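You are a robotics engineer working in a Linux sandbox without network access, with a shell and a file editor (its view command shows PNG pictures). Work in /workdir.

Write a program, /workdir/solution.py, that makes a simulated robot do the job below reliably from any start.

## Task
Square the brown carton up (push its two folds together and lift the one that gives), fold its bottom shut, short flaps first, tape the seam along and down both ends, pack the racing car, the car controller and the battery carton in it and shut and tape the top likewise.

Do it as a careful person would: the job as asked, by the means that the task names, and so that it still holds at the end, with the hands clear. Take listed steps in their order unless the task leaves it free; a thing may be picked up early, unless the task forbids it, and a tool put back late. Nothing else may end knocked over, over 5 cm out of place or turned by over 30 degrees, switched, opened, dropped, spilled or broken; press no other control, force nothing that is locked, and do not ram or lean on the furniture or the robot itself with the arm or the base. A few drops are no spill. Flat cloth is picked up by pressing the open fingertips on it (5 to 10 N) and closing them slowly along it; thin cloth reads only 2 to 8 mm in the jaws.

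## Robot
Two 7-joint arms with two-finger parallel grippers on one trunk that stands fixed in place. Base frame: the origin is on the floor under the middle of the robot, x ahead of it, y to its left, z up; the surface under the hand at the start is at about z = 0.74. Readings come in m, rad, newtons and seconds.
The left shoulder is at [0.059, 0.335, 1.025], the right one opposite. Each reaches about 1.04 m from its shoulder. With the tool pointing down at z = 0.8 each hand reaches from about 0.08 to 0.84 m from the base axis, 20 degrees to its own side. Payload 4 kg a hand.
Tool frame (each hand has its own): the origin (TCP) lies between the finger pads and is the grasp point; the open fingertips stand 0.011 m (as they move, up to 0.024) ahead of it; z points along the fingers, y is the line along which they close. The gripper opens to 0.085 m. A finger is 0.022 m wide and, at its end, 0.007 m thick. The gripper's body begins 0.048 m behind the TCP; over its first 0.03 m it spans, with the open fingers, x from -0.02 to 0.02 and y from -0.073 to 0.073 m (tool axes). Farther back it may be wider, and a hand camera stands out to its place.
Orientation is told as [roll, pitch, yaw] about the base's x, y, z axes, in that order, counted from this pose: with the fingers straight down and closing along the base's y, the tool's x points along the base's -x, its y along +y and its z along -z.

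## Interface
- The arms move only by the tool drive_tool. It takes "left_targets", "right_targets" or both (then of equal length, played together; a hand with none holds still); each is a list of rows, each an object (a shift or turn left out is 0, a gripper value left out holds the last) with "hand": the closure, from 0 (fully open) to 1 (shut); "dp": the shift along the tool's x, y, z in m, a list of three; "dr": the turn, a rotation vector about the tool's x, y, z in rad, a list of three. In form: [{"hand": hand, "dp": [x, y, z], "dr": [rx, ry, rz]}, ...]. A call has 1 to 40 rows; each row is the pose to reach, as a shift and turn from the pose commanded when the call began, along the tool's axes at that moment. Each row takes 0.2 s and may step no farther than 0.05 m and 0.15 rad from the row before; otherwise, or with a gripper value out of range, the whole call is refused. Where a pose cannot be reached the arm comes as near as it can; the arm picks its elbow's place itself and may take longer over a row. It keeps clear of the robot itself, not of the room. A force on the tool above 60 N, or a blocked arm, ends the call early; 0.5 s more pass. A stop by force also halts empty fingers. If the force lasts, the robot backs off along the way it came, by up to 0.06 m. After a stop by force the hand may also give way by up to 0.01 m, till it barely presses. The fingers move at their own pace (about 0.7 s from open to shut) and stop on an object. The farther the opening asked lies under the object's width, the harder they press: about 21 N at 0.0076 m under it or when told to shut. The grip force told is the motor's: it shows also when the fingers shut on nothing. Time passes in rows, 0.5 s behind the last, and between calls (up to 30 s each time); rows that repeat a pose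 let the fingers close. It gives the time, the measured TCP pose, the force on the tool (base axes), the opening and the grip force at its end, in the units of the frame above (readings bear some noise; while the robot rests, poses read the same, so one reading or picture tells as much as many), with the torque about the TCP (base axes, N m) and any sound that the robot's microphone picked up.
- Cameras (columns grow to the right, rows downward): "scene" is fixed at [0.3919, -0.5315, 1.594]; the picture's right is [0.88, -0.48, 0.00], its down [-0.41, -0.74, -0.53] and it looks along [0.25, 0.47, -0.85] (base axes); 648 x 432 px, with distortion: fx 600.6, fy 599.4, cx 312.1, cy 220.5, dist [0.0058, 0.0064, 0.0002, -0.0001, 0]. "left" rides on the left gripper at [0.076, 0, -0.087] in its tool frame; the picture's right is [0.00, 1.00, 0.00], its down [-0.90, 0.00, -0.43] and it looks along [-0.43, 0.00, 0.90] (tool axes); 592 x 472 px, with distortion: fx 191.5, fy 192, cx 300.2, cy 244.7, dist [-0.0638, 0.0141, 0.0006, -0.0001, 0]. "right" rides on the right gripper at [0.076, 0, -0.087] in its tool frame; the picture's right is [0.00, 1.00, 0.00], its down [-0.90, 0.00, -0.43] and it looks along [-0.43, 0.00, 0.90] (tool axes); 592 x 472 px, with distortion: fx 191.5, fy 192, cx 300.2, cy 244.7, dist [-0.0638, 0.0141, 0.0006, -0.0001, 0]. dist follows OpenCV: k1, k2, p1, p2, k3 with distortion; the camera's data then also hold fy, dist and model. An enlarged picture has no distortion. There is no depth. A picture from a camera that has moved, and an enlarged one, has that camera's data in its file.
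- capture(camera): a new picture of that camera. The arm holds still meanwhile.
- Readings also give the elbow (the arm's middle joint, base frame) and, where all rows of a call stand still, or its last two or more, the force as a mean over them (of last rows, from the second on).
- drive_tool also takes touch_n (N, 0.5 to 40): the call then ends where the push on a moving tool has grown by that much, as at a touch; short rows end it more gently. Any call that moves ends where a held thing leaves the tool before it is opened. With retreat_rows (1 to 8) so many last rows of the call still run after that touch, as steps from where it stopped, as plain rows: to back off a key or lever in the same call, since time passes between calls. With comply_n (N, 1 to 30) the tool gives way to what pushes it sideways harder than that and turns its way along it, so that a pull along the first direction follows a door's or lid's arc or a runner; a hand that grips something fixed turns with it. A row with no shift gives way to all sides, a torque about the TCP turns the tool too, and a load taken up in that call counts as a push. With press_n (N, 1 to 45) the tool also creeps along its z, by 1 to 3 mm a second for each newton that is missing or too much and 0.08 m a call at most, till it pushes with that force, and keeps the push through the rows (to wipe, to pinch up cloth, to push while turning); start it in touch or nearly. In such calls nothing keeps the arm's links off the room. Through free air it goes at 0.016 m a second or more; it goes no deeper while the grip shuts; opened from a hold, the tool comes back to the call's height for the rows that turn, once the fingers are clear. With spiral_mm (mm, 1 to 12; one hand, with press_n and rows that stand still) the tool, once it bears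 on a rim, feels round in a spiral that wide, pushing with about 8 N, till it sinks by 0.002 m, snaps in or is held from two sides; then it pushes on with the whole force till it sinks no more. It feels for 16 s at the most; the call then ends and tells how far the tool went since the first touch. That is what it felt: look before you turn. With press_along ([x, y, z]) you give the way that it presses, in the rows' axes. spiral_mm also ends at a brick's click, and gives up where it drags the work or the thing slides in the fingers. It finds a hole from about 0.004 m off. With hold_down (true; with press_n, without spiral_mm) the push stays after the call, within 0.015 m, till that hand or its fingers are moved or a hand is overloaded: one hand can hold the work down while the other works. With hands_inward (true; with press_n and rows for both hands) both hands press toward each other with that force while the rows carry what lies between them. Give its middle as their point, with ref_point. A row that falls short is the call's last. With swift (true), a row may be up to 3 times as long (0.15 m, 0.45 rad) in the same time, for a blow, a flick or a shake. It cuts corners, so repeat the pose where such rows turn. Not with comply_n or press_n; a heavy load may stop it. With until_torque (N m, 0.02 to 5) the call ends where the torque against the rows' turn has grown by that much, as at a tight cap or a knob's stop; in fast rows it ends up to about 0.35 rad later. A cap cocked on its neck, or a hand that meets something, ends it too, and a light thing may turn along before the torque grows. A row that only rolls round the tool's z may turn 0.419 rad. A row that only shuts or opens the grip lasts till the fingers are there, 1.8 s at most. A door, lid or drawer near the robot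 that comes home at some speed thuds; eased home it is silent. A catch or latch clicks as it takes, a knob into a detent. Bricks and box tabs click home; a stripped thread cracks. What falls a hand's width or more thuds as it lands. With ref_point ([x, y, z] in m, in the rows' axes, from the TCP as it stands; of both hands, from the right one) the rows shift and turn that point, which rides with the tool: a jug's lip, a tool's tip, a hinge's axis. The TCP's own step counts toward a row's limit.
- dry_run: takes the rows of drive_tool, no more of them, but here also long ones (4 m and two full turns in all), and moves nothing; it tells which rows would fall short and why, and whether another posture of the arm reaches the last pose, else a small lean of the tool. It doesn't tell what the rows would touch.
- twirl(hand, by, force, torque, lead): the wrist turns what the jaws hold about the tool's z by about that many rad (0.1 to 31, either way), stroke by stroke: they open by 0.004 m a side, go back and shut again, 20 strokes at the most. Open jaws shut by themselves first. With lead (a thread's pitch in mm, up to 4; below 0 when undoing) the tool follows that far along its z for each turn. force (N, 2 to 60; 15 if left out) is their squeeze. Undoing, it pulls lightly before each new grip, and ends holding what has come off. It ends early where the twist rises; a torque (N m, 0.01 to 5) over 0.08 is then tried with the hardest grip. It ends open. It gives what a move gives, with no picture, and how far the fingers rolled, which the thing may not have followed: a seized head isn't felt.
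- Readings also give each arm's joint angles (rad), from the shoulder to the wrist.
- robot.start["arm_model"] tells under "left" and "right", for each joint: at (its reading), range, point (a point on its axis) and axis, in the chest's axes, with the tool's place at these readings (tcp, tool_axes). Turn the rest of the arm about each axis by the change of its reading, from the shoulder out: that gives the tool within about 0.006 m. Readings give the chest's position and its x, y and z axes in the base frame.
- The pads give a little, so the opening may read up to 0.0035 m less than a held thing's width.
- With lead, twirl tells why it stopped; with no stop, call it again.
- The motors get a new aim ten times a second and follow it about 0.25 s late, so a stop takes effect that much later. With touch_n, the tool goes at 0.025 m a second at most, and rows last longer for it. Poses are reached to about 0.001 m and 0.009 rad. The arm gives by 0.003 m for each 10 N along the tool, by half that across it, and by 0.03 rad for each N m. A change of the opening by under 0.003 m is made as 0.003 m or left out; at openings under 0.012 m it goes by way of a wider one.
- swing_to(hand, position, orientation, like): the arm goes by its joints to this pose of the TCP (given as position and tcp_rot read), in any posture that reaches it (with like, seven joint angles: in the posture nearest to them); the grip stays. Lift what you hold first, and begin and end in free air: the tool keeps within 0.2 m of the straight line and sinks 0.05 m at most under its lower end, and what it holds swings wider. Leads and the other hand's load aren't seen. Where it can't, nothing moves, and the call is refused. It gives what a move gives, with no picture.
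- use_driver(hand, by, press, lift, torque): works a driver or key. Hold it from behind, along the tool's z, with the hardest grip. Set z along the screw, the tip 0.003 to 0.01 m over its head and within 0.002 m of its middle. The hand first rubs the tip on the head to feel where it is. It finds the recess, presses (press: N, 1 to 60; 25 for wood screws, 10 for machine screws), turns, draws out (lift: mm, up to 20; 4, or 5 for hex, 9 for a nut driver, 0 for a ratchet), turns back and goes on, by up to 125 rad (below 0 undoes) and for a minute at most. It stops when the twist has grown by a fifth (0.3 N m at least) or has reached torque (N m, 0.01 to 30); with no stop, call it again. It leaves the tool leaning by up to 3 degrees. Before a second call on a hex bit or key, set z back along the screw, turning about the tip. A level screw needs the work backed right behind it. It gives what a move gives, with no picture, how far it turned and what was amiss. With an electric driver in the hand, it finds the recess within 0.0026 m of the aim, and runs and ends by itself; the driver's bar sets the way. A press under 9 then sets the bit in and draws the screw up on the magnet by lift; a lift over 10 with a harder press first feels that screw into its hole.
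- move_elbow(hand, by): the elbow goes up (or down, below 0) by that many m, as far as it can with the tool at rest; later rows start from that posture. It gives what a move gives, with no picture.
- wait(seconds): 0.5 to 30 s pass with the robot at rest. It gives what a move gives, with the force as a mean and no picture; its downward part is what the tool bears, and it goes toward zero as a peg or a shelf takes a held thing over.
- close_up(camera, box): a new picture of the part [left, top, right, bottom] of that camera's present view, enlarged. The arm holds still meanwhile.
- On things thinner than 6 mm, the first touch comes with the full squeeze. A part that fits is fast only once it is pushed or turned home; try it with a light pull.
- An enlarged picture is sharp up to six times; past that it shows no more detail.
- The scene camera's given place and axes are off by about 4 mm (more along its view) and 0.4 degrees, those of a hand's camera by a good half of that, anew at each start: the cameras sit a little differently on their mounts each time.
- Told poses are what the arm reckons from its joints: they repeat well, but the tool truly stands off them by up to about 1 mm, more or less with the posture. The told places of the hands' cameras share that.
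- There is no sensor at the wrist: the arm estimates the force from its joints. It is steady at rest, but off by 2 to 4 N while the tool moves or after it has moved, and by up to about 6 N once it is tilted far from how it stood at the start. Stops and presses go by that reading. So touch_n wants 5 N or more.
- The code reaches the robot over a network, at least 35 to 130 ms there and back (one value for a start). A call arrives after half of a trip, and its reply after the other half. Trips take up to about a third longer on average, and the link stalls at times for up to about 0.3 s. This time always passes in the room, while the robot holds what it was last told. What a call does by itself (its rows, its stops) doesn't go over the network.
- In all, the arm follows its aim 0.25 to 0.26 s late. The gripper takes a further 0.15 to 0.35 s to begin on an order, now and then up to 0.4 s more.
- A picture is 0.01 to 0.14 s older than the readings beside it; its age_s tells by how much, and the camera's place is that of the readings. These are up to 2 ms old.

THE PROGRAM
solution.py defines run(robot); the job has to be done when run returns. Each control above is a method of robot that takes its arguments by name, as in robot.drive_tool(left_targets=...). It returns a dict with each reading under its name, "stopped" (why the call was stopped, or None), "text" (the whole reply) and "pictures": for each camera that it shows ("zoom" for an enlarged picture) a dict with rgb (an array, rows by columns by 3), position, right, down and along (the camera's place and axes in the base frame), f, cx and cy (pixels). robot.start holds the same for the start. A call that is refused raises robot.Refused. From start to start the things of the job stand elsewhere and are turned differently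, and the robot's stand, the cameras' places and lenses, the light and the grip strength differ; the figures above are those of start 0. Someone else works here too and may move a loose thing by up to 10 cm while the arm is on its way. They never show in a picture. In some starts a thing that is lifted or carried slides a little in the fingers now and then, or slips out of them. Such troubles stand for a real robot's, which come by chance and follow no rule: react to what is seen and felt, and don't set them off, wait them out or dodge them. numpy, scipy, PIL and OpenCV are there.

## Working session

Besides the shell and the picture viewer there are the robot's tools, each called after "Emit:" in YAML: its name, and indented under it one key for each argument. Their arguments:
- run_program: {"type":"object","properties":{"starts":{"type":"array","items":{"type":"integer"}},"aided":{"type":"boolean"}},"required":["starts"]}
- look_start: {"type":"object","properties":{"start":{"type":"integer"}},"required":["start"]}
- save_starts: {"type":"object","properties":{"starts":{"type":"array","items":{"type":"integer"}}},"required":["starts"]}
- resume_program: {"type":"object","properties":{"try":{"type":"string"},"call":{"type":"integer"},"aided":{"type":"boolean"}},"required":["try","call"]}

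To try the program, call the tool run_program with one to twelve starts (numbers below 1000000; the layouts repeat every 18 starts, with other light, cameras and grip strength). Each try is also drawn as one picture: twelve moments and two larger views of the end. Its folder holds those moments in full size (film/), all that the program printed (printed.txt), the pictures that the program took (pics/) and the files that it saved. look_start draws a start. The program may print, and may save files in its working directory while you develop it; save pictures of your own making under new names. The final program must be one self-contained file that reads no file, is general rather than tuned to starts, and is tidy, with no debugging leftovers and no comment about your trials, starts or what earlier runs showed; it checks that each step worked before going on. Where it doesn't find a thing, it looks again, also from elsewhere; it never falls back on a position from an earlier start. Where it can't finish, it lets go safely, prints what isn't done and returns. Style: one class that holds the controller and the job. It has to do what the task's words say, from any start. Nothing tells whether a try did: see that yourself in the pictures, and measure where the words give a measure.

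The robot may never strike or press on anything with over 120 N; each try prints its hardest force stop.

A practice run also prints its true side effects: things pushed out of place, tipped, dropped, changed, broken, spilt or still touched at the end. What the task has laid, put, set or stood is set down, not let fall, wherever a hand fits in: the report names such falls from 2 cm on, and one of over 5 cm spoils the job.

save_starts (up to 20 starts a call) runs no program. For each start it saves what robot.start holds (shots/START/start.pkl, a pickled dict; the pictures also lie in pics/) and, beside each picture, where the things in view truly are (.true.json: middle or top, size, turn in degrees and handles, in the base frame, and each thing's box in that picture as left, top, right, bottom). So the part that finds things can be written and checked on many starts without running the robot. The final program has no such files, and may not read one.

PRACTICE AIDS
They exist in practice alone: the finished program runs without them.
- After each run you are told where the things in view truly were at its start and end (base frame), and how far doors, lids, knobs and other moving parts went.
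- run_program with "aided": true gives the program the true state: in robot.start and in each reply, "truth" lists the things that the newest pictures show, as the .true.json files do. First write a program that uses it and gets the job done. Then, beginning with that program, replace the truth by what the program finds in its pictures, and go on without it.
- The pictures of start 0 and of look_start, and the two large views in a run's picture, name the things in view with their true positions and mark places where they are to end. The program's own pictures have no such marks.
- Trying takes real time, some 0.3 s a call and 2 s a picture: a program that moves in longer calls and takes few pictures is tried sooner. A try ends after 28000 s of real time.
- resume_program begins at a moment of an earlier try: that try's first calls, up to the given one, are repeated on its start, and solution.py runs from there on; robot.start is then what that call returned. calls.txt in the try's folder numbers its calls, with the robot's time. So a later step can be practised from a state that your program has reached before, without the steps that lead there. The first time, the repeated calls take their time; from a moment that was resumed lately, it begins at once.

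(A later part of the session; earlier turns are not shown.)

```bash
cd /workdir && ls -la . src dev && wc -l src/*.py
```

```text
.:
total 92
drwxr-xr-x 10 agent agent  4096 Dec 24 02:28 .
drwxr-xr-x 22 root  root   4096 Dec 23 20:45 ..
drwxr-xr-x  2 agent agent  4096 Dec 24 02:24 dev
drwxr-xr-x  2 agent agent  4096 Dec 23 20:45 pics
drwxr-xr-x 61 agent agent  4096 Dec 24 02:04 runs
drwxr-xr-x 38 agent agent  4096 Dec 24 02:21 shots
-rw-r--r--  1 agent agent 43654 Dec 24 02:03 solution.py
drwxr-xr-x  2 agent agent  4096 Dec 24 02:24 src
drwxr-xr-x  2 agent agent  4096 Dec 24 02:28 src_054
drwxr-xr-x  3 agent agent  4096 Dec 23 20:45 start0
drwxr-xr-x  2 agent agent  4096 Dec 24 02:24 tmp

dev:
total 132
drwxr-xr-x  2 agent agent 4096 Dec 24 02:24 .
drwxr-xr-x 10 agent agent 4096 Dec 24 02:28 ..
-rw-r--r--  1 agent agent 7414 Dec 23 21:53 base.py
-rw-r--r--  1 agent agent 2703 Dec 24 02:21 col.py
-rw-r--r--  1 agent agent  804 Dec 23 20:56 e1.py
-rw-r--r--  1 agent agent 2087 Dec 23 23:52 e10.py
-rw-r--r--  1 agent agent  444 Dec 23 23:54 e11.py
-rw-r--r--  1 agent agent 1233 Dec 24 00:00 e12.py
-rw-r--r--  1 agent agent 2243 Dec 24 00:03 e13.py
-rw-r--r--  1 agent agent  637 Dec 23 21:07 e2.py
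-rw-r--r--  1 agent agent 1381 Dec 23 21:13 e3.py
-rw-r--r--  1 agent agent 1915 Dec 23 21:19 e4.py
-rw-r--r--  1 agent agent 2277 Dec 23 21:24 e5.py
-rw-r--r--  1 agent agent 2293 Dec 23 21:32 e6.py
-rw-r--r--  1 agent agent 1437 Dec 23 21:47 e7.py
-rw-r--r--  1 agent agent 1094 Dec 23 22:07 e8.py
-rw-r--r--  1 agent agent 1623 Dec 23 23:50 e9.py
-rw-r--r--  1 agent agent 3936 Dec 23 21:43 kin.py
-rw-r--r--  1 agent agent  583 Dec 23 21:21 ko.py
-rwxr-xr-x  1 agent agent  204 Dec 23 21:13 last.sh
-rw-r--r--  1 agent agent 1876 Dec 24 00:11 lay.py
-rw-r--r--  1 agent agent 1577 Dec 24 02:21 logs.py
-rwxr-xr-x  1 agent agent   60 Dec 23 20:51 mk.sh
-rw-r--r--  1 agent agent  575 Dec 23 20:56 mont.py
-rw-r--r--  1 agent agent  888 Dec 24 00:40 mv.py
-rw-r--r--  1 agent agent 1122 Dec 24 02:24 per.py
-rw-r--r--  1 agent agent 1536 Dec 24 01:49 scan.py
-rw-r--r--  1 agent agent 8448 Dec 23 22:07 steps.py
-rw-r--r--  1 agent agent 1215 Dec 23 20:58 util.py
-rw-r--r--  1 agent agent  820 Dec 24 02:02 walls.py

src:
total 108
drwxr-xr-x  2 agent agent  4096 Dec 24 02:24 .
drwxr-xr-x 10 agent agent  4096 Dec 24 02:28 ..
-rw-r--r--  1 agent agent  6366 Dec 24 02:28 a_head.py
-rw-r--r--  1 agent agent 10412 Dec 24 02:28 b_arms.py
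-rw-r--r--  1 agent agent 17285 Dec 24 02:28 c_look.py
-rw-r--r--  1 agent agent  3746 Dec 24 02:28 c_sight.py
-rw-r--r--  1 agent agent 11329 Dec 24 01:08 d_carton.py
-rw-r--r--  1 agent agent  4121 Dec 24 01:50 dev.py
-rw-r--r--  1 agent agent  5497 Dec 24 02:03 e_tape.py
-rw-r--r--  1 agent agent  5620 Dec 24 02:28 f_goods.py
-rw-r--r--  1 agent agent  2565 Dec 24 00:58 fake.py
-rw-r--r--  1 agent agent  2430 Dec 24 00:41 g_job.py
-rwxr-xr-x  1 agent agent   181 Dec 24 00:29 mk.sh
-rw-r--r--  1 agent agent   159 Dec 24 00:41 set8.txt
-rw-r--r--  1 agent agent  1753 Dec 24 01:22 x1.py
  163 src/a_head.py
  199 src/b_arms.py
  275 src/c_look.py
   71 src/c_sight.py
  197 src/d_carton.py
   56 src/dev.py
  109 src/e_tape.py
  108 src/f_goods.py
   46 src/fake.py
   63 src/g_job.py
   28 src/x1.py
 1315 total
```

```bash
cd /workdir && cat src/a_head.py src/b_arms.py
```

```text
"""Make up a carton, pack it and tape it shut with a two-armed robot.

Lengths are in metres and angles in degrees. A pose is (position, axes). The carton's own
axes are s (along the seam, away from the robot), l (to the left of that) and z (up).
"""
import math
import re
from functools import partial
from itertools import permutations, product

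import cv2
import numpy as np
from scipy.optimize import least_squares
from scipy.spatial.transform import Rotation

X, Y, Z = np.eye(3)
HANDS = ("left", "right")
TABLE = 0.74

# Gripper and arm
JAWS = 0.0853                   # full opening
FINGER = (0.011, 0.007)         # half width and thickness of a fingertip
WRIST = 0.3095                  # from the TCP back to the wrist
REACH = 0.70                    # from shoulder to wrist, with some to spare
CAMERA = np.array([0.076, 0.0, -0.087])

# Carton, from crease to crease
LONG, SHORT, DEEP, FLAP, BOARD = 0.24, 0.17, 0.101, 0.085, 0.0035
END = (LONG + BOARD) / 2                        # from its middle to the outside of an end wall
ON_FLAPS = TABLE + FLAP + DEEP / 2 + 0.0005     # height of the walls' middle, standing on open flaps
ON_BOTTOM = TABLE + DEEP / 2 + 0.002            # ... and on the taped bottom

# Its shapes on the way: the height of its top edges, and their length and width
SHAPES = {
    "flat": (TABLE + 0.009, (LONG + SHORT + 0.003, DEEP + 2 * FLAP)),
    "lying": (TABLE + SHORT + BOARD, (LONG + BOARD, DEEP + 2 * FLAP)),
    "standing": (ON_FLAPS + DEEP / 2 + FLAP - 0.002, (LONG + BOARD, SHORT + BOARD)),
    "bottom up": (ON_FLAPS + (DEEP + BOARD) / 2, (LONG + BOARD, SHORT + BOARD)),
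    "open": (ON_BOTTOM + DEEP / 2 + FLAP - 0.002, (LONG + BOARD, SHORT + BOARD)),
    "shut": (ON_BOTTOM + (DEEP + BOARD) / 2, (LONG + BOARD, SHORT + BOARD)),
}

# Where both arms can do the work: x, y and the heading of the carton's length
FLAT_PLACE = (0.47, -0.20, 90.0)
WORK_PLACE = (0.50, -0.14, 19.0)
PARKING = [(0.375, 0.49), (0.375, 0.40), (0.375, 0.31)]
GUN_STAND = (0.63, -0.53, 10.0)

# The points of the table that each hand looks at when it searches
LOOKOUTS = {
    "left": [(0.52, 0.08), (0.76, 0.08), (0.38, 0.40), (0.30, 0.05), (0.62, 0.35), (0.55, -0.22)],
    "right": [(0.60, -0.52), (0.42, -0.50), (0.76, -0.50), (0.70, -0.25)],
}

# Goods: length, width and height, and their place (s, l) in the carton
GOODS = {
    "racing car": dict(size=(0.122, 0.055, 0.036), slot=(0.038, 0.004)),
    "car controller": dict(size=(0.104, 0.038, 0.032), slot=(-0.028, 0.010)),
    "battery carton": dict(size=(0.060, 0.032, 0.053), slot=(-0.082, 0.0)),
}

# Tape gun, lying on its side plate: x from handle to head, z up, origin in its middle
GUN_GRIP = np.array([-0.040, -0.0175, -0.003])
GUN_HEEL = np.array([0.1415, -0.062, -0.029])
GUN_ROLLER = np.array([0.1415, -0.050, 0.0])
GUN_HUB = np.array([0.037, 0.0095, 0.029])
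HUB_BODY = GUN_HUB + [[0.038 * math.cos(k * math.pi / 16), 0.038 * math.sin(k * math.pi / 16), 0] for k in range(32)]
HANDLE_BODY = np.array(list(product((-0.152, -0.020), (-0.0285, -0.0065), (-0.0165, 0.0165))))
GUN_HEIGHT, HANDLE_WIDTH = 0.029, 0.022
ROLLER_RADIUS = 0.012
GUN_SLANT = 16.0                # the pads hold more twist when they lie aslant on the handle


def sin(angle):
    return math.sin(math.radians(angle))


def cos(angle):
    return math.cos(math.radians(angle))


def wrap(angle, period=360.0):
    return (angle + period / 2) % period - period / 2


def unit(v):
    return np.asarray(v, float) / np.linalg.norm(v)


def heading(angle):
    return np.array([cos(angle), sin(angle), 0.0])


def bearing(v):
    return math.degrees(math.atan2(v[1], v[0]))


def spin(axis, angle):
    return Rotation.from_rotvec(np.asarray(axis, float) * math.radians(angle)).as_matrix()


def axes(z, x):
    """Tool axes with the fingers along z and the camera on the side of x."""
    z = unit(z)
    x = unit(x - z * (x @ z))
    return np.column_stack([x, np.cross(z, x), z])


def leaning(toward, angle, camera):
    """Tool axes with the fingers down and the wrist leaning toward a level direction."""
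    return axes(-cos(angle) * Z - sin(angle) * toward, camera)


def shifted(pose, by):
    return pose[0] + by, pose[1]


def good_body(size, boxy):
    """Corner points of a box, or of a rounded thing, with the given length, width and height."""
    corners = np.array(list(product((-0.5, 0.5), (-0.5, 0.5), (0, 1)))) * size
    return corners if boxy else np.vstack([corners * share for share in ((1, 0.6, 0.55), (0.85, 1, 0.6), (0.45, 0.6, 1))])


def gun_in_hand(slip):
    """The gun's origin and axes in the tool's frame, once its handle has slid and turned by slip."""
    turn = (np.diag([1.0, -1.0, -1.0]) @ spin(Y, GUN_SLANT + slip[2])).T
    return -turn @ (GUN_GRIP - [slip[0], 0, slip[1]]), turn


def tip_length(opening):
    """How far the fingertips stand ahead of the TCP."""
    return 0.0242 - 0.057 * (1 - math.sqrt(1 - ((opening / 2 - 0.0045) / 0.057) ** 2))


def fingertip(point, tool, push, opening=0.0, finger=0):
    """The pose in which a fingertip touches a point of a surface that it pushes along push.

    With finger = +1 or -1 only the finger on that side of the tool's y axis counts.
    """
    side = np.clip(6 * push @ tool, -1, 1)
    if finger:
        across = finger * (opening + FINGER[1]) / 2 + side[1] * FINGER[1] / 2
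    else:
        across = side[1] * (opening / 2 + FINGER[1])
    return point - tool @ np.array([side[0] * FINGER[0], across, tip_length(opening)]), tool


class Packer:
    """The controller of both arms and the job that they do."""

    def __init__(self, robot):
        self.robot = robot
        self.state = robot.start
        self.aim = {hand: self.pose(hand) for hand in HANDS}     # what the robot was last told
        self.goal = dict(self.aim)                               # what the job wants held
        self.sounds = []
        self.arms = {hand: self.arm_model(hand) for hand in HANDS}
        self.mounts = {hand: np.zeros(6) for hand in HANDS}      # each camera's shift and turn on its mount
        self.table_tints = {}
        self.loads = {}                                          # by hand: name and width of what it carries
        self.places = {}                                         # by name: where a thing was last seen or put
        self.gun_home = None
        self.gun_slip = np.zeros(3)

    # ------------------------------------------------------------------ readings and arm model

    def pose(self, hand):
        turn = Rotation.from_euler("xyz", self.state[hand + "_tcp_rot"]).as_matrix()
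        return np.array(self.state[hand + "_position"]), turn @ np.diag([-1.0, 1.0, -1.0])

    def force(self, hand):
        return np.array(self.state[hand + "_wrist_force"])

    def opening(self, hand):
        return self.state[hand + "_grip_width"]

    def joints(self, hand):
        return np.array(self.state[hand + "_joint angles"])

    def arm_model(self, hand):
        model = self.state["arm_model"][hand]
        chest, turn = np.array(self.state["chest position"]), np.array(self.state["chest axes"]).T
        axis = np.array([turn @ unit(a) for a in model["axis"]])
        tool = Rotation.from_matrix(turn @ np.array(model["tool_axes"]).T).as_matrix()
        return dict(at=np.array(model["at"]), range=np.array(model["range"]), axis=axis, tool=tool,
                    point=np.array(model["point"]) @ turn.T + chest, tcp=turn @ model["tcp"] + chest)

    def forward(self, hand, joints):
        """The tool's pose, and a point on each joint's axis with its direction."""
        arm = self.arms[hand]
        turns = Rotation.from_rotvec(arm["axis"] * (joints - arm["at"])[:, None]).as_matrix()
        turn, shift, points, directions = np.eye(3), np.zeros(3), [], []
        for point, axis, own in zip(arm["point"], arm["axis"], turns):
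            points.append(turn @ point + shift)
            directions.append(turn @ axis)
            shift = shift + turn @ (point - own @ point)
            turn = turn @ own
        return turn @ arm["tcp"] + shift, turn @ arm["tool"], np.array(points), np.array(directions)

    def inverse(self, hand, pose, joints):
        """Joint angles near the given ones for a pose, and by how much they miss it."""
        low, high = (self.arms[hand]["range"] + [0.04, -0.04]).T
        for count in range(30):
            position, tool, points, directions = self.forward(hand, joints)
            pull = -0.3 * (count < 2) * np.eye(7)[2] * joints   # keeps the elbow up
            error = np.r_[pose[0] - position, 0.3 * Rotation.from_matrix(pose[1] @ tool.T).as_rotvec()]
            miss = np.linalg.norm(error)
            if miss < 3e-4:
                break
            jacobian = np.vstack([np.cross(directions, position - points).T, 0.3 * directions.T])
            for _ in range(2):
                damped = jacobian @ jacobian.T + (1e-4 + 0.02 * miss ** 2) * np.eye(6)
                change = pull + jacobian.T @ np.linalg.solve(damped, error - jacobian @ pull)
                jacobian[:, ((joints <= low) & (change < 0)) | ((joints >= high) & (change > 0))] = 0
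            joints = np.clip(joints + change * 0.5 / max(0.5, np.abs(change).max()), low, high)
        return joints, miss

    def shortfall(self, hand, poses, joints=None):
        """The worst miss along a row of poses, and the joint angles at its end."""
        joints, worst = self.joints(hand) if joints is None else joints, 0.0
        for pose in poses:
            joints, miss = self.inverse(hand, pose, joints)
            worst = max(worst, miss)
        return worst, joints

    def wrist_distance(self, hand, pose):
        return np.linalg.norm(pose[0] - WRIST * pose[1][:, 2] - self.arms[hand]["point"][1])

    def within_reach(self, hand, place, camera, least=0.0):
        """The pose place(tool axes) with the wrist leaning to its shoulder as far as reach asks."""
        toward = unit((self.arms[hand]["point"][1] - place(axes(-Z, camera))[0]) * [1, 1, 0])
        for angle in np.arange(least, 46, 3):
            pose = place(leaning(toward, angle, camera))
            if self.wrist_distance(hand, pose) < REACH:
                break
        return pose

    # ------------------------------------------------------------------ moving

    @staticmethod
    def between(start, end, share):
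        turn = Rotation.from_matrix(start[1].T @ end[1]).as_rotvec()
        return start[0] + share * (end[0] - start[0]), start[1] @ Rotation.from_rotvec(share * turn).as_matrix()

    @staticmethod
    def rows_needed(start, end, step, turn=0.135):
        angle = Rotation.from_matrix(start[1].T @ end[1]).magnitude()
        return max(1, math.ceil(np.linalg.norm(end[0] - start[0]) / step), math.ceil(angle / turn))

    def move(self, left=None, right=None, step=0.04, jaws=None, **options):
        """Drive through poses (one or a list for each hand) and return why it ended early, or None.

        jaws gives openings by hand. A hand without poses keeps its goal, and with it its push.
        The robot also reports a held thing gone when open fingers leave what they pressed on,
        so a loss is judged by the opening.
        """
        paths = {hand: path if isinstance(path, list) else [self.goal[hand] if path is None else path]
                 for hand, path in zip(HANDS, (left, right))}
        ways = [{hand: path[min(i, len(path) - 1)] for hand, path in paths.items()}
                for i in range(max(map(len, paths.values())))]
        while ways:
            rows, last = [], self.aim
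            for way in ways:
                count = max(self.rows_needed(last[hand], way[hand], step) for hand in HANDS)
                rows += [{hand: self.between(last[hand], way[hand], (k + 1) / count) for hand in HANDS}
                         for k in range(count)]
                last = way
            stop = self.drive(rows[:40], jaws or {}, options)
            done = 40
            for hand, (name, width) in list(self.loads.items()):
                if self.opening(hand) < 0.6 * width:
                    del self.loads[hand]
                    stop = f"the {name} slipped out of the fingers"
            if stop:
                if "held thing" not in stop:
                    self.goal = dict(self.aim)
                    return stop
                done = min(int(re.search(r"row (\d+)", stop).group(1)), len(rows) - 1)
            ways = rows[done:]
        self.goal = dict(self.aim)
        return None

    def drive(self, rows, jaws, options):
        targets = {}
        for hand in HANDS:
            position, tool = self.aim[hand]
            grip = {"hand": float(np.clip(1 - jaws[hand] / JAWS, 0, 1))} if hand in jaws else {}
            own = [dict(grip, dp=(tool.T @ (row[hand][0] - position)).round(6).tolist(),
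                        dr=Rotation.from_matrix(tool.T @ row[hand][1]).as_rotvec().round(6).tolist())
                   for row in rows]
            if grip or any(any(row["dp"] + row["dr"]) for row in own):
                targets[hand + "_targets"] = own
        if not targets:
            return None
        self.state = self.robot.drive_tool(**targets, **options)
        lines = self.state["text"].split("\n")
        self.sounds += [line for line in lines if line.startswith("heard")]
        stop = self.state["stopped"] or next((line for line in lines if "out of reach" in line), None)
        self.aim = {hand: self.pose(hand) for hand in HANDS} if stop else rows[-1]
        return stop

    def go(self, left=None, right=None, **options):
        """A move that has to get to its end."""
        stop = self.move(left, right, **options)
        if stop:
            raise RuntimeError("a move ended early: " + stop)

    def wait(self, seconds):
        self.state = self.robot.wait(seconds=seconds)

    def grip(self, hand, opening):
        self.go(jaws={hand: opening})

    def lift(self, hand, by, **options):
        self.go(**{hand: shifted(self.goal[hand], by * Z)}, **options)

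    @staticmethod
    def sweep(start, end, count=None, long_way=False):
        """Poses that swing the fingers the shortest way and roll about them the short or long way."""
        axis = np.cross(start[1][:, 2], end[1][:, 2])
        swing = math.degrees(math.atan2(np.linalg.norm(axis), start[1][:, 2] @ end[1][:, 2]))
        axis = axis / max(np.linalg.norm(axis), 1e-9)
        roll = bearing(((spin(axis, swing) @ start[1]).T @ end[1])[:, 0])
        roll -= math.copysign(360, roll) * long_way
        count = count or 1 + int(max(np.linalg.norm(end[0] - start[0]) / 0.039, math.hypot(swing, roll) / 7.5))
        return [(start[0] + share * (end[0] - start[0]), spin(axis, swing * share) @ start[1] @ spin(Z, roll * share))
                for share in np.arange(1, count + 1) / count]

    def route(self, hand, end, start=None, joints=None):
        """Cost, roll direction and last joint angles of the better way to a pose."""
        start, choices = start or self.goal[hand], []
        for long_way in (False, True):
            count = len(self.sweep(start, end, None, long_way)) // 4 + 1
            miss, last = self.shortfall(hand, self.sweep(start, end, count, long_way), joints)
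            choices.append((100 * max(miss - 0.001, 0) + max(abs(last[6]) - 2.7, 0) + 0.02 * long_way, long_way, last))
            if choices[0][0] < 0.02:
                break
        return min(choices, key=lambda choice: choice[0])

    def travel(self, left=None, right=None, **options):
        """Go through free air, rolling each wrist the way that its joint allows."""
        ends = {hand: end for hand, end in zip(HANDS, (left, right)) if end is not None}
        long_way = {hand: self.route(hand, end)[1] for hand, end in ends.items()}
        count = max(len(self.sweep(self.goal[hand], end, None, long_way[hand])) for hand, end in ends.items())
        return self.move(**{hand: self.sweep(self.goal[hand], end, count, long_way[hand])
                            for hand, end in ends.items()}, **options)

    def reach(self, left=None, right=None, **options):
        """A travel that has to get to its end."""
        stop = self.travel(left, right, **options)
        if stop:
            raise RuntimeError("a move ended early: " + stop)

    def aside(self, hand):
        """The pose in which a hand waits clear of the work."""
        if hand == "left":
            return np.array([0.40, 0.22, 1.08]), axes(-Z, heading(330))
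        return np.array([0.46, -0.48, 1.08]), axes(-Z, heading(0))

    def view(self, hand, point, distance, camera):
        """The pose from which a hand's camera sees a point straight along the fingers."""
        return self.within_reach(hand, lambda tool: (point - tool @ (CAMERA + distance * Z), tool), camera)
```

```bash
cd /workdir && cat src/c_look.py src/c_sight.py
```

```text
    # ------------------------------------------------------------------ pictures

    def picture(self, hand):
        return self.developed(hand, self.robot.capture(camera=hand)["pictures"][hand])

    def developed(self, hand, raw):
        """A hand's picture with the part that is clear of the fingers, and with its tints.

        The tints are the logarithms of red over green, of green over blue and of the brightness,
        less those of the table.
        """
        picture = self.mounted(raw, self.mounts[hand])
        logs = np.log(cv2.GaussianBlur(raw["rgb"].astype(np.float32), (0, 0), 0.7) + 6)
        picture["tints"] = np.dstack([logs[..., 0] - logs[..., 1], logs[..., 1] - logs[..., 2], logs.mean(axis=2)])
        rows, columns = np.indices(logs.shape[:2])
        aside, down = np.abs(columns - raw["cx"]) / raw["f"], (rows - raw["cy"]) / raw["f"]
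        gap = 4 * self.opening(hand)
        picture["clear"] = down < np.where(aside < gap - 0.03, 0.5, 0.085 + 0.3 * gap + 0.65 * (aside - gap - 0.12).clip(0))
        if hand not in self.table_tints:
            tints, seen = self.plan(picture, (0.55, -0.05, 0), TABLE, (0.25, 0.6), 0.01)
            tints = tints[seen & (tints[..., 1] > 0.15)]
            redness = tints[:, 0] - tints[:, 1]
            self.table_tints[hand] = np.median(tints[redness <= np.percentile(redness, 60)], axis=0)
        picture["tints"] -= self.table_tints[hand]
        return picture

    @staticmethod
    def mounted(picture, mount):
        """A picture with its camera's place put right by a shift and a turn in the camera's axes."""
        turn = np.column_stack([picture["right"], picture["down"], picture["along"]])
        return dict(picture, eye=picture["position"] + turn @ mount[:3],
                    turn=turn @ Rotation.from_rotvec(mount[3:]).as_matrix())

    def calibrate(self, hand, pictures):
        """Learn how a camera sits on its mount from two pictures from one point, half a turn apart."""
        eye, half, step = pictures[0]["eye"], (0.24, 0.44), 0.002
        plans = [self.plan(picture, (*eye[:2], 0), TABLE, half, step) for picture in pictures]
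        details = [tints[..., 2] - cv2.GaussianBlur(tints[..., 2], (0, 0), 5) for tints, _ in plans]
        first, second = ((128 + 127 * np.tanh(4 * detail)).astype(np.uint8) for detail in details)
        both = cv2.erode((plans[0][1] & plans[1][1]).astype(np.uint8), np.ones((25, 25)))
        spots = cv2.goodFeaturesToTrack(first, 200, 0.01, 10, mask=both, blockSize=7)
        if spots is None:
            return False
        moved, tracked, _ = cv2.calcOpticalFlowPyrLK(first, second, spots, None, maxLevel=2)
        corner = np.array([eye[0] - half[0], eye[1] - half[1], TABLE])
        pixels = [self.project(picture, corner + step * cells[tracked == 1] @ [Y, X])
                  for picture, cells in zip(pictures, (spots, moved))]

        def misfit(mount):
            one, other = (self.cast(self.mounted(picture, mount), own, TABLE) for picture, own in zip(pictures, pixels))
            return np.r_[(one - other)[:, :2].ravel() / 0.001, mount / np.repeat([0.003, 0.006], 3)]

        result = least_squares(misfit, np.zeros(6), x_scale=0.001, loss="soft_l1")
        result = least_squares(misfit, result.x, x_scale=0.001, loss="cauchy")
        agreeing = np.sum(np.linalg.norm(result.fun[:-6].reshape(-1, 2), axis=1) < 1.5)
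        self.note("mount %s %s %d of %d" % (hand, result.x * 1e3, agreeing, len(pixels[0])))
        if agreeing >= 20:
            self.mounts[hand] = result.x
        return agreeing >= 20

    @staticmethod
    def project(picture, points):
        local = (points - picture["eye"]) @ picture["turn"]
        flat = local[..., :2] / np.maximum(local[..., 2:], 0.001)
        radius = (flat ** 2).sum(axis=-1, keepdims=True)
        bent = flat * (1 + picture["dist"][0] * radius + picture["dist"][1] * radius ** 2)
        return bent * [picture["f"], picture["fy"]] + [picture["cx"], picture["cy"]]

    @staticmethod
    def cast(picture, pixels, height):
        """The points at a height that pixels show."""
        lens = np.array([[picture["f"], 0, picture["cx"]], [0, picture["fy"], picture["cy"]], [0, 0, 1]])
        flat = cv2.undistortPoints(pixels.reshape(-1, 1, 2).astype(float), lens, np.array(picture["dist"]))[:, 0]
        rays = np.column_stack([flat, np.ones(len(flat))]) @ picture["turn"].T
        return picture["eye"] + rays * (picture["eye"][2] - height) / np.maximum(-rays[:, 2:], 0.01)

    def sample(self, picture, points):
        """The tints on a grid of points, and whether they are in view."""
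        pixels = self.project(picture, points).clip(-9, 9999).astype(np.float32)
        return (cv2.remap(picture["tints"], pixels, None, cv2.INTER_LINEAR, borderMode=cv2.BORDER_REPLICATE),
                cv2.remap(picture["clear"].astype(np.uint8), pixels, None, cv2.INTER_NEAREST) > 0)

    def plan(self, picture, place, height, half, step):
        """Samples of a level plane round a place, with rows along its s and columns along its l."""
        middle, s, l = self.frame(place, height)
        along, across = (step * np.arange(-round(size / step), round(size / step) + 1) for size in half)
        return self.sample(picture, middle + along[:, None, None] * s + across[:, None] * l)

    # ------------------------------------------------------------------ finding things by their outline

    def blobs(self, picture, name, height, least, most):
        """Outlines, as pixels and as points at a height, of a thing's colour with an area within limits."""
        mask = (self.coloured(picture["tints"], name) & picture["clear"]).astype(np.uint8)
        mask = cv2.morphologyEx(mask, cv2.MORPH_CLOSE, np.ones((3, 3)))
        for outline in cv2.findContours(mask, cv2.RETR_EXTERNAL, cv2.CHAIN_APPROX_NONE)[0]:
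            if len(outline) > 20:
                outline = outline[:, 0].astype(float)
                points = self.cast(picture, outline, height)[:, :2].astype(np.float32)
                middle = points.mean(axis=0)
                if (least < cv2.contourArea(cv2.convexHull(points)) < most
                        and 0.15 < middle[0] < 1.0 and abs(middle[1]) < 0.8):
                    yield outline, points

    def overhang(self, picture, outline, body):
        """How far, in pixels, the points of an outline lie outside the silhouette of a convex body."""
        points = self.project(picture, body)
        hull = points[cv2.convexHull(points.astype(np.float32), returnPoints=False).ravel()]
        sides = np.roll(hull, -1, axis=0) - hull
        normals = sides[:, ::-1] * [1, -1] / np.linalg.norm(sides, axis=1)[:, None]
        return (outline @ normals.T - (hull * normals).sum(axis=1)).max(axis=1) + 0.5

    def fit(self, picture, parts, place):
        """The place on the table where bodies best fill their outlines, and the mean misfit."""
        def misfit(values):
            origin, turn = np.array([values[0], values[1], TABLE]), spin(Z, values[2])
            return np.concatenate([self.overhang(picture, outline, origin + body @ turn.T) for outline, body in parts])

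        result = least_squares(misfit, place, x_scale=[0.001, 0.001, 1], loss="soft_l1", max_nfev=30)
        distance = np.linalg.norm(picture["eye"] - [*result.x[:2], TABLE])
        return tuple(result.x), np.abs(result.fun).mean() * distance / picture["f"]

    @staticmethod
    def coloured(tints, name):
        """Where a picture's tints are those of a thing."""
        red, yellow, bright = np.moveaxis(tints, -1, 0)
        if name == "racing car":
            return (red < -0.35) & (bright > -1.7)
        if name == "car controller":
            return (red + yellow < -0.28) & (red > -0.3) & (bright > -0.5)
        if name == "battery carton":
            return ((yellow > 0.25) | ((red - yellow > 0.35) & (red > 0.1))) & (bright > -1.0)
        return (red - yellow > 0.55) & (red > 0.35)

    def see_good(self, picture, name):
        """The place of one of the goods with its length, width and height as it lies, or None."""
        red, yellow, _ = np.moveaxis(picture["tints"], 2, 0)
        length, width, height = GOODS[name]["size"]
        boxy, found = name == "battery carton", []
        ways = [((length, width, height), 0), ((length, height, width), 0.0008)] + [((height, width, length), 0.0008)] * boxy
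        for outline, points in self.blobs(picture, name, TABLE + height / 2, 0.6 * length * width, 5 * length * width):
            inside = cv2.fillPoly(np.zeros(red.shape, np.uint8), [cv2.convexHull(outline.astype(np.int32))], 1)
            round_it = (cv2.dilate(inside, np.ones((9, 9))) > cv2.dilate(inside, np.ones((5, 5)))) & picture["clear"]
            on_table = np.sum(np.abs(yellow[round_it]) < 0.22) > 0.55 * round_it.sum()
            striped = np.mean(red[inside > 0] > 0.2) > 0.04 and np.mean(yellow[inside > 0] > 0.25) > 0.25
            if on_table and (striped or not boxy):
                middle, sides, angle = cv2.minAreaRect(points)
                for (size, doubt), turn in product(ways, (0, 90) if boxy else [90 * (sides[1] > sides[0])]):
                    place, misfit = self.fit(picture, [(outline, good_body(size, boxy))], (*middle, angle + turn))
                    found.append((misfit + doubt, (*place, size)))
        misfit, place = min(found, default=(1, None))
        self.misfit = misfit
        return place if misfit < 0.003 else None

    def see_gun(self, picture):
        """The place of the tape gun, lying on its side plate, or None."""
        found = []
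        for (hub, hub_points), (handle, handle_points) in permutations(self.blobs(picture, "gun", TABLE + 0.05, 0.001, 0.008), 2):
            line = hub_points.mean(axis=0) - handle_points.mean(axis=0)
            if 0.07 < np.linalg.norm(line) < 0.17:
                angle = bearing(line) - 12
                guess = hub_points.mean(axis=0) - (spin(Z, angle) @ GUN_HUB)[:2]
                parts = [(hub, HUB_BODY + GUN_HEIGHT * Z), (handle, HANDLE_BODY + GUN_HEIGHT * Z)]
                found.append(self.fit(picture, parts, (*guess, angle))[::-1])
        misfit, place = min(found, default=(1, None))
        self.misfit = misfit
        return place if misfit < 0.003 else None

    def see_gun_in_hand(self, picture):
        """How far the handle has slid lengthwise and crosswise between the pads and has turned, or None."""
        mask = cv2.morphologyEx(self.coloured(picture["tints"], "gun").astype(np.uint8), cv2.MORPH_OPEN, np.ones((5, 5)))
        outlines = cv2.findContours(mask, cv2.RETR_EXTERNAL, cv2.CHAIN_APPROX_NONE)[0]
        hub = max(outlines, key=cv2.contourArea, default=None)
        if hub is None or cv2.contourArea(hub) < 6000:
            return None
        outline, (position, tool) = hub[::4, 0].astype(float), self.pose("right")

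        def misfit(slip):
            origin, turn = gun_in_hand(slip)
            body = position + (origin + HUB_BODY @ turn.T) @ tool.T
            return np.r_[self.overhang(picture, outline, body), 3 * slip / [0.005, 0.002, 3]]

        result = least_squares(misfit, np.zeros(3), x_scale=[0.001, 0.001, 1], loss="soft_l1", max_nfev=30)
        self.misfit = np.median(np.abs(result.fun))
        return result.x if np.median(np.abs(result.fun)) < 4 else None

    def see_tape(self, picture, seam, end):
        """Whether tape covers one half of a seam and runs on down the wall at that end."""
        top, s, l = seam
        run = np.r_[np.arange(-END, -0.006, 0.002), np.arange(0.012, 0.04, 0.001)][:, None, None]
        across = np.array([-0.046, -0.038, -0.014, -0.007, 0.007, 0.014, 0.038, 0.046])[:, None]
        tints, _ = self.sample(picture, top + end * (END + run.clip(None, 0)) * s - run.clip(0) * Z + across * l)
        tape = np.median(tints[:, 2:6], axis=1)
        darker, glossy = (tape - np.median(tints[:, [0, 1, 6, 7]], axis=1)) @ (X + Y), tape[:, 2] - tints[:, [1, 6], 2].max(axis=1)
        self.taped = np.array([np.median(part) for part in np.array_split(darker, 9)])
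        return all(np.median(part) > 0.15 for part in np.array_split(np.maximum(darker, glossy), 9))

    def see_packed(self, picture, place):
        """The names of the goods that show on the floor of the open carton."""
        tints, _ = self.plan(picture, place, TABLE + 0.035, (LONG / 2 - 0.008, SHORT / 2 - 0.008), 0.002)
        tints = tints - np.median(tints, axis=(0, 1))
        shares = {name: self.coloured(tints, name).sum() * 0.002 ** 2 / np.prod(GOODS[name]["size"][:2]) for name in GOODS}
        self.note("packed %s" % np.round(list(shares.values()), 2))
        return [name for name in GOODS if shares[name] > 0.25]

    # ------------------------------------------------------------------ finding the carton by its top edges

    def edges(self, picture, place, height, half, step):
        """The strength of edges across s and across l on a level plane, and where it is in view."""
        tints, seen = self.plan(picture, place, height, half, step)
        tints = np.dstack([7 * tints[..., 0] - 3 * tints[..., 1], tints[..., 2]])
        seen = cv2.erode(seen.astype(np.uint8), np.ones((5, 5))) > 0
        sharp, long = max(0.6, 0.0012 / step), 0.008 / step
        slopes = [np.gradient(cv2.GaussianBlur(tints, (0, 0), sigmaX=x, sigmaY=y), axis=axis)
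                  for axis, (x, y) in enumerate([(long, sharp), (sharp, long)])]
        return [np.linalg.norm(slope, axis=2) * seen * 0.003 / step for slope in slopes], seen

    def search_top(self, picture, guess, height, size, spread):
        """The place near a guess where the four edges of a level rectangle show best."""
        step, span, best = 0.003, 70 if spread > 45 else 45, (0, guess)
        a, b = (round(side / 2 / step) for side in size)
        for angle in guess[2] + np.arange(-spread, spread + 1, 2):
            place = (*guess[:2], angle)
            strengths, seen = self.edges(picture, place, height, ((a + span) * step, (b + span) * step), step)
            ends, sides = (cv2.blur(np.where(seen, cv2.dilate(np.minimum(strength / 0.14, 1), np.ones((2, 2))), 0.4), box)
                           for strength, box in zip(strengths, [(2 * b, 1), (1, 2 * a)]))
            n = 2 * span + 1
            scores = np.array([ends[:n, b:b + n], ends[-n:, b:b + n], sides[a:a + n, :n], sides[a:a + n, -n:]])
            score = scores.mean(axis=0) + 0.5 * scores.min(axis=0)
            i, j = np.unravel_index(score.argmax(), score.shape)
            middle, s, l = self.frame(place, 0)
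            best = max(best, (score[i, j], (*(middle + step * ((i - span) * s + (j - span) * l))[:2], angle)))
        self.score = best[0]
        return best[1]

    def refine_top(self, picture, place, height, size):
        """A rectangle's place fitted to its edges, and whether they bear it out."""
        step, half = 0.001, np.round(np.array(size) * 500).astype(int)
        for window in (9, 6):
            strengths, _ = self.edges(picture, place, height, (half + 15) * step, step)
            rows, offsets, sides = [], [], []
            for axis, sign in product((0, 1), (-1, 1)):
                strength = np.moveaxis(strengths[axis], axis, 0)
                line = half[axis] + 15 + sign * half[axis]
                for at in np.linspace(-0.85, 0.85, 12) * half[1 - axis]:
                    profile = strength[line - window:line + window + 1, half[1 - axis] + 15 + round(at)]
                    if profile.max() > 0.09:
                        weights = np.maximum(profile - 0.5 * profile.max(), 0)
                        offsets.append(weights @ np.arange(-window, window + 1) / weights.sum())
                        rows.append([1 - axis, axis, math.radians(at) * (2 * axis - 1), sign * half[axis] / 100])
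                        sides.append(2 * axis + (sign > 0))
            if len(rows) < 12:
                return place, False
            rows = np.array(rows)
            fit = least_squares(lambda x: np.r_[rows @ x - offsets, 0.3 * x[3]], np.zeros(4), loss="cauchy")
            middle, s, l = self.frame(place, 0)
            place = (*(middle + step * (fit.x[0] * s + fit.x[1] * l))[:2], place[2] + fit.x[2])
        support = np.sort(np.bincount(sides, np.abs(fit.fun[:-1]) < 3.5, 4))
        self.support, self.scale = support, fit.x[3]
        return place, support[1] >= 6 and support.sum() >= 30 and abs(fit.x[3]) < 4

    def see_carton(self, picture, shape, guess, spread):
        """The carton's likeliest place in a shape, and whether it is sure.

        The heading of the flat one leads from its long wall to its short one; the slits show which is which.
        """
        height, size = SHAPES[shape]
        place, sure = self.refine_top(picture, self.search_top(picture, guess, height, size, spread), height, size)
        if shape != "flat":
            return place, sure
        bright = self.plan(picture, place, height, (0.05, 0.125), 0.001)[0][..., 2]
        profile = np.hstack([bright[:, :60], bright[:, -60:]]).mean(axis=1)
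        behind, ahead = (np.median(part) - part.min() for part in (profile[:31], profile[-31:]))
        self.slit = behind, ahead
        return (*place[:2], wrap(place[2] + 180 * (behind > ahead))), sure and abs(ahead - behind) > 0.08

    # ------------------------------------------------------------------ looking for things

    def survey(self):
        """Look down on the table with both hands, turn them round and look again."""
        for shift in (0, -0.06):
            views = {hand: [] for hand in HANDS}
            for camera in (-X, X):
                self.reach(*[self.view(hand, np.array([0.53 + shift, y, TABLE]), 0.41, camera)
                             for hand, y in zip(HANDS, (0.10, -0.34))], jaws={"left": 0, "right": 0})
                for hand in HANDS:
                    views[hand].append(self.picture(hand))
            if all([self.calibrate(hand, views[hand]) for hand in HANDS]):
                break
        for name in GOODS:
            self.places[name] = self.see_good(views["left"][1], name) or self.see_good(views["left"][0], name)
        self.places["tape gun"] = self.see_gun(views["right"][0]) or self.see_gun(views["right"][1])

    def find(self, name):
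        """The place of the gun or of one of the goods: sought where it was, beside that, then all over."""
        hand, see = ("left", partial(self.see_good, name=name)) if name in GOODS else ("right", self.see_gun)

        def look(spot, distance):
            self.reach(**{hand: self.view(hand, np.array([*spot[:2], TABLE + 0.03]), distance, X)}, jaws={hand: 0})
            return see(self.picture(hand))

        last = self.places.get(name)
        spots = [np.add(last[:2], shift) for shift in ((-0.02, 0), (-0.08, 0.08), (0.06, -0.08))] if last else []
        for count, spot in enumerate(spots + LOOKOUTS[hand]):
            place = look(spot, 0.33 if count < len(spots) else 0.4)
            if place:
                if math.dist(place[:2], spot) > 0.06:
                    place = look((place[0] - 0.02, place[1]), 0.33) or place
                self.places[name] = place
                return place
        raise RuntimeError(f"the {name} is not to be seen")

    def look_for_carton(self, shape, guess, spread=16, held=False):
        """The carton's place if it has a given shape, else None. The left hand may be holding it."""
        height, aimed = SHAPES[shape][0], guess
        for count in range(5):
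            middle, s, l = self.frame(aimed, height)
            side = math.copysign(1, l @ heading(60)) * (-1 if count in (2, 4) else 1)
            eye = middle + (0.05 * held + 0.04 * (count > 2)) * s
            self.reach(right=self.view("right", eye, min(0.41, 1.24 - height), side * l), jaws={"right": 0})
            place, sure = self.see_carton(self.picture("right"), shape, aimed, 90 if count > 1 and not held else spread)
            if sure and (count > 1 or self.near(place, aimed, 0.05, 20)):
                self.places["carton"] = place
                return place
            aimed = place if sure or (shape == "flat" and count < 2) else guess
        return None

    def find_carton(self, shape, **options):
        place = self.look_for_carton(shape, self.places["carton"], **options)
        if place is None:
            raise RuntimeError(f"the carton is not to be seen {shape}")
        return place

    def is_taped(self, seam):
        """Look at both ends of a seam, from a second point where the first shows no tape."""
        top, s, l = seam
        for hand, end in zip(HANDS, (-1, 1)):
            for out, up in ((0.21, 0.15), (0.23, 0.2)):
                poses = {other: self.aside(other) for other in HANDS}
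                poses[hand] = self.view(hand, top + end * out * s - 0.02 * l, up, -l)
                self.reach(**poses, jaws={hand: 0})
                if self.see_tape(self.picture(hand), seam, end):
                    break
            else:
                return False
        return True
```

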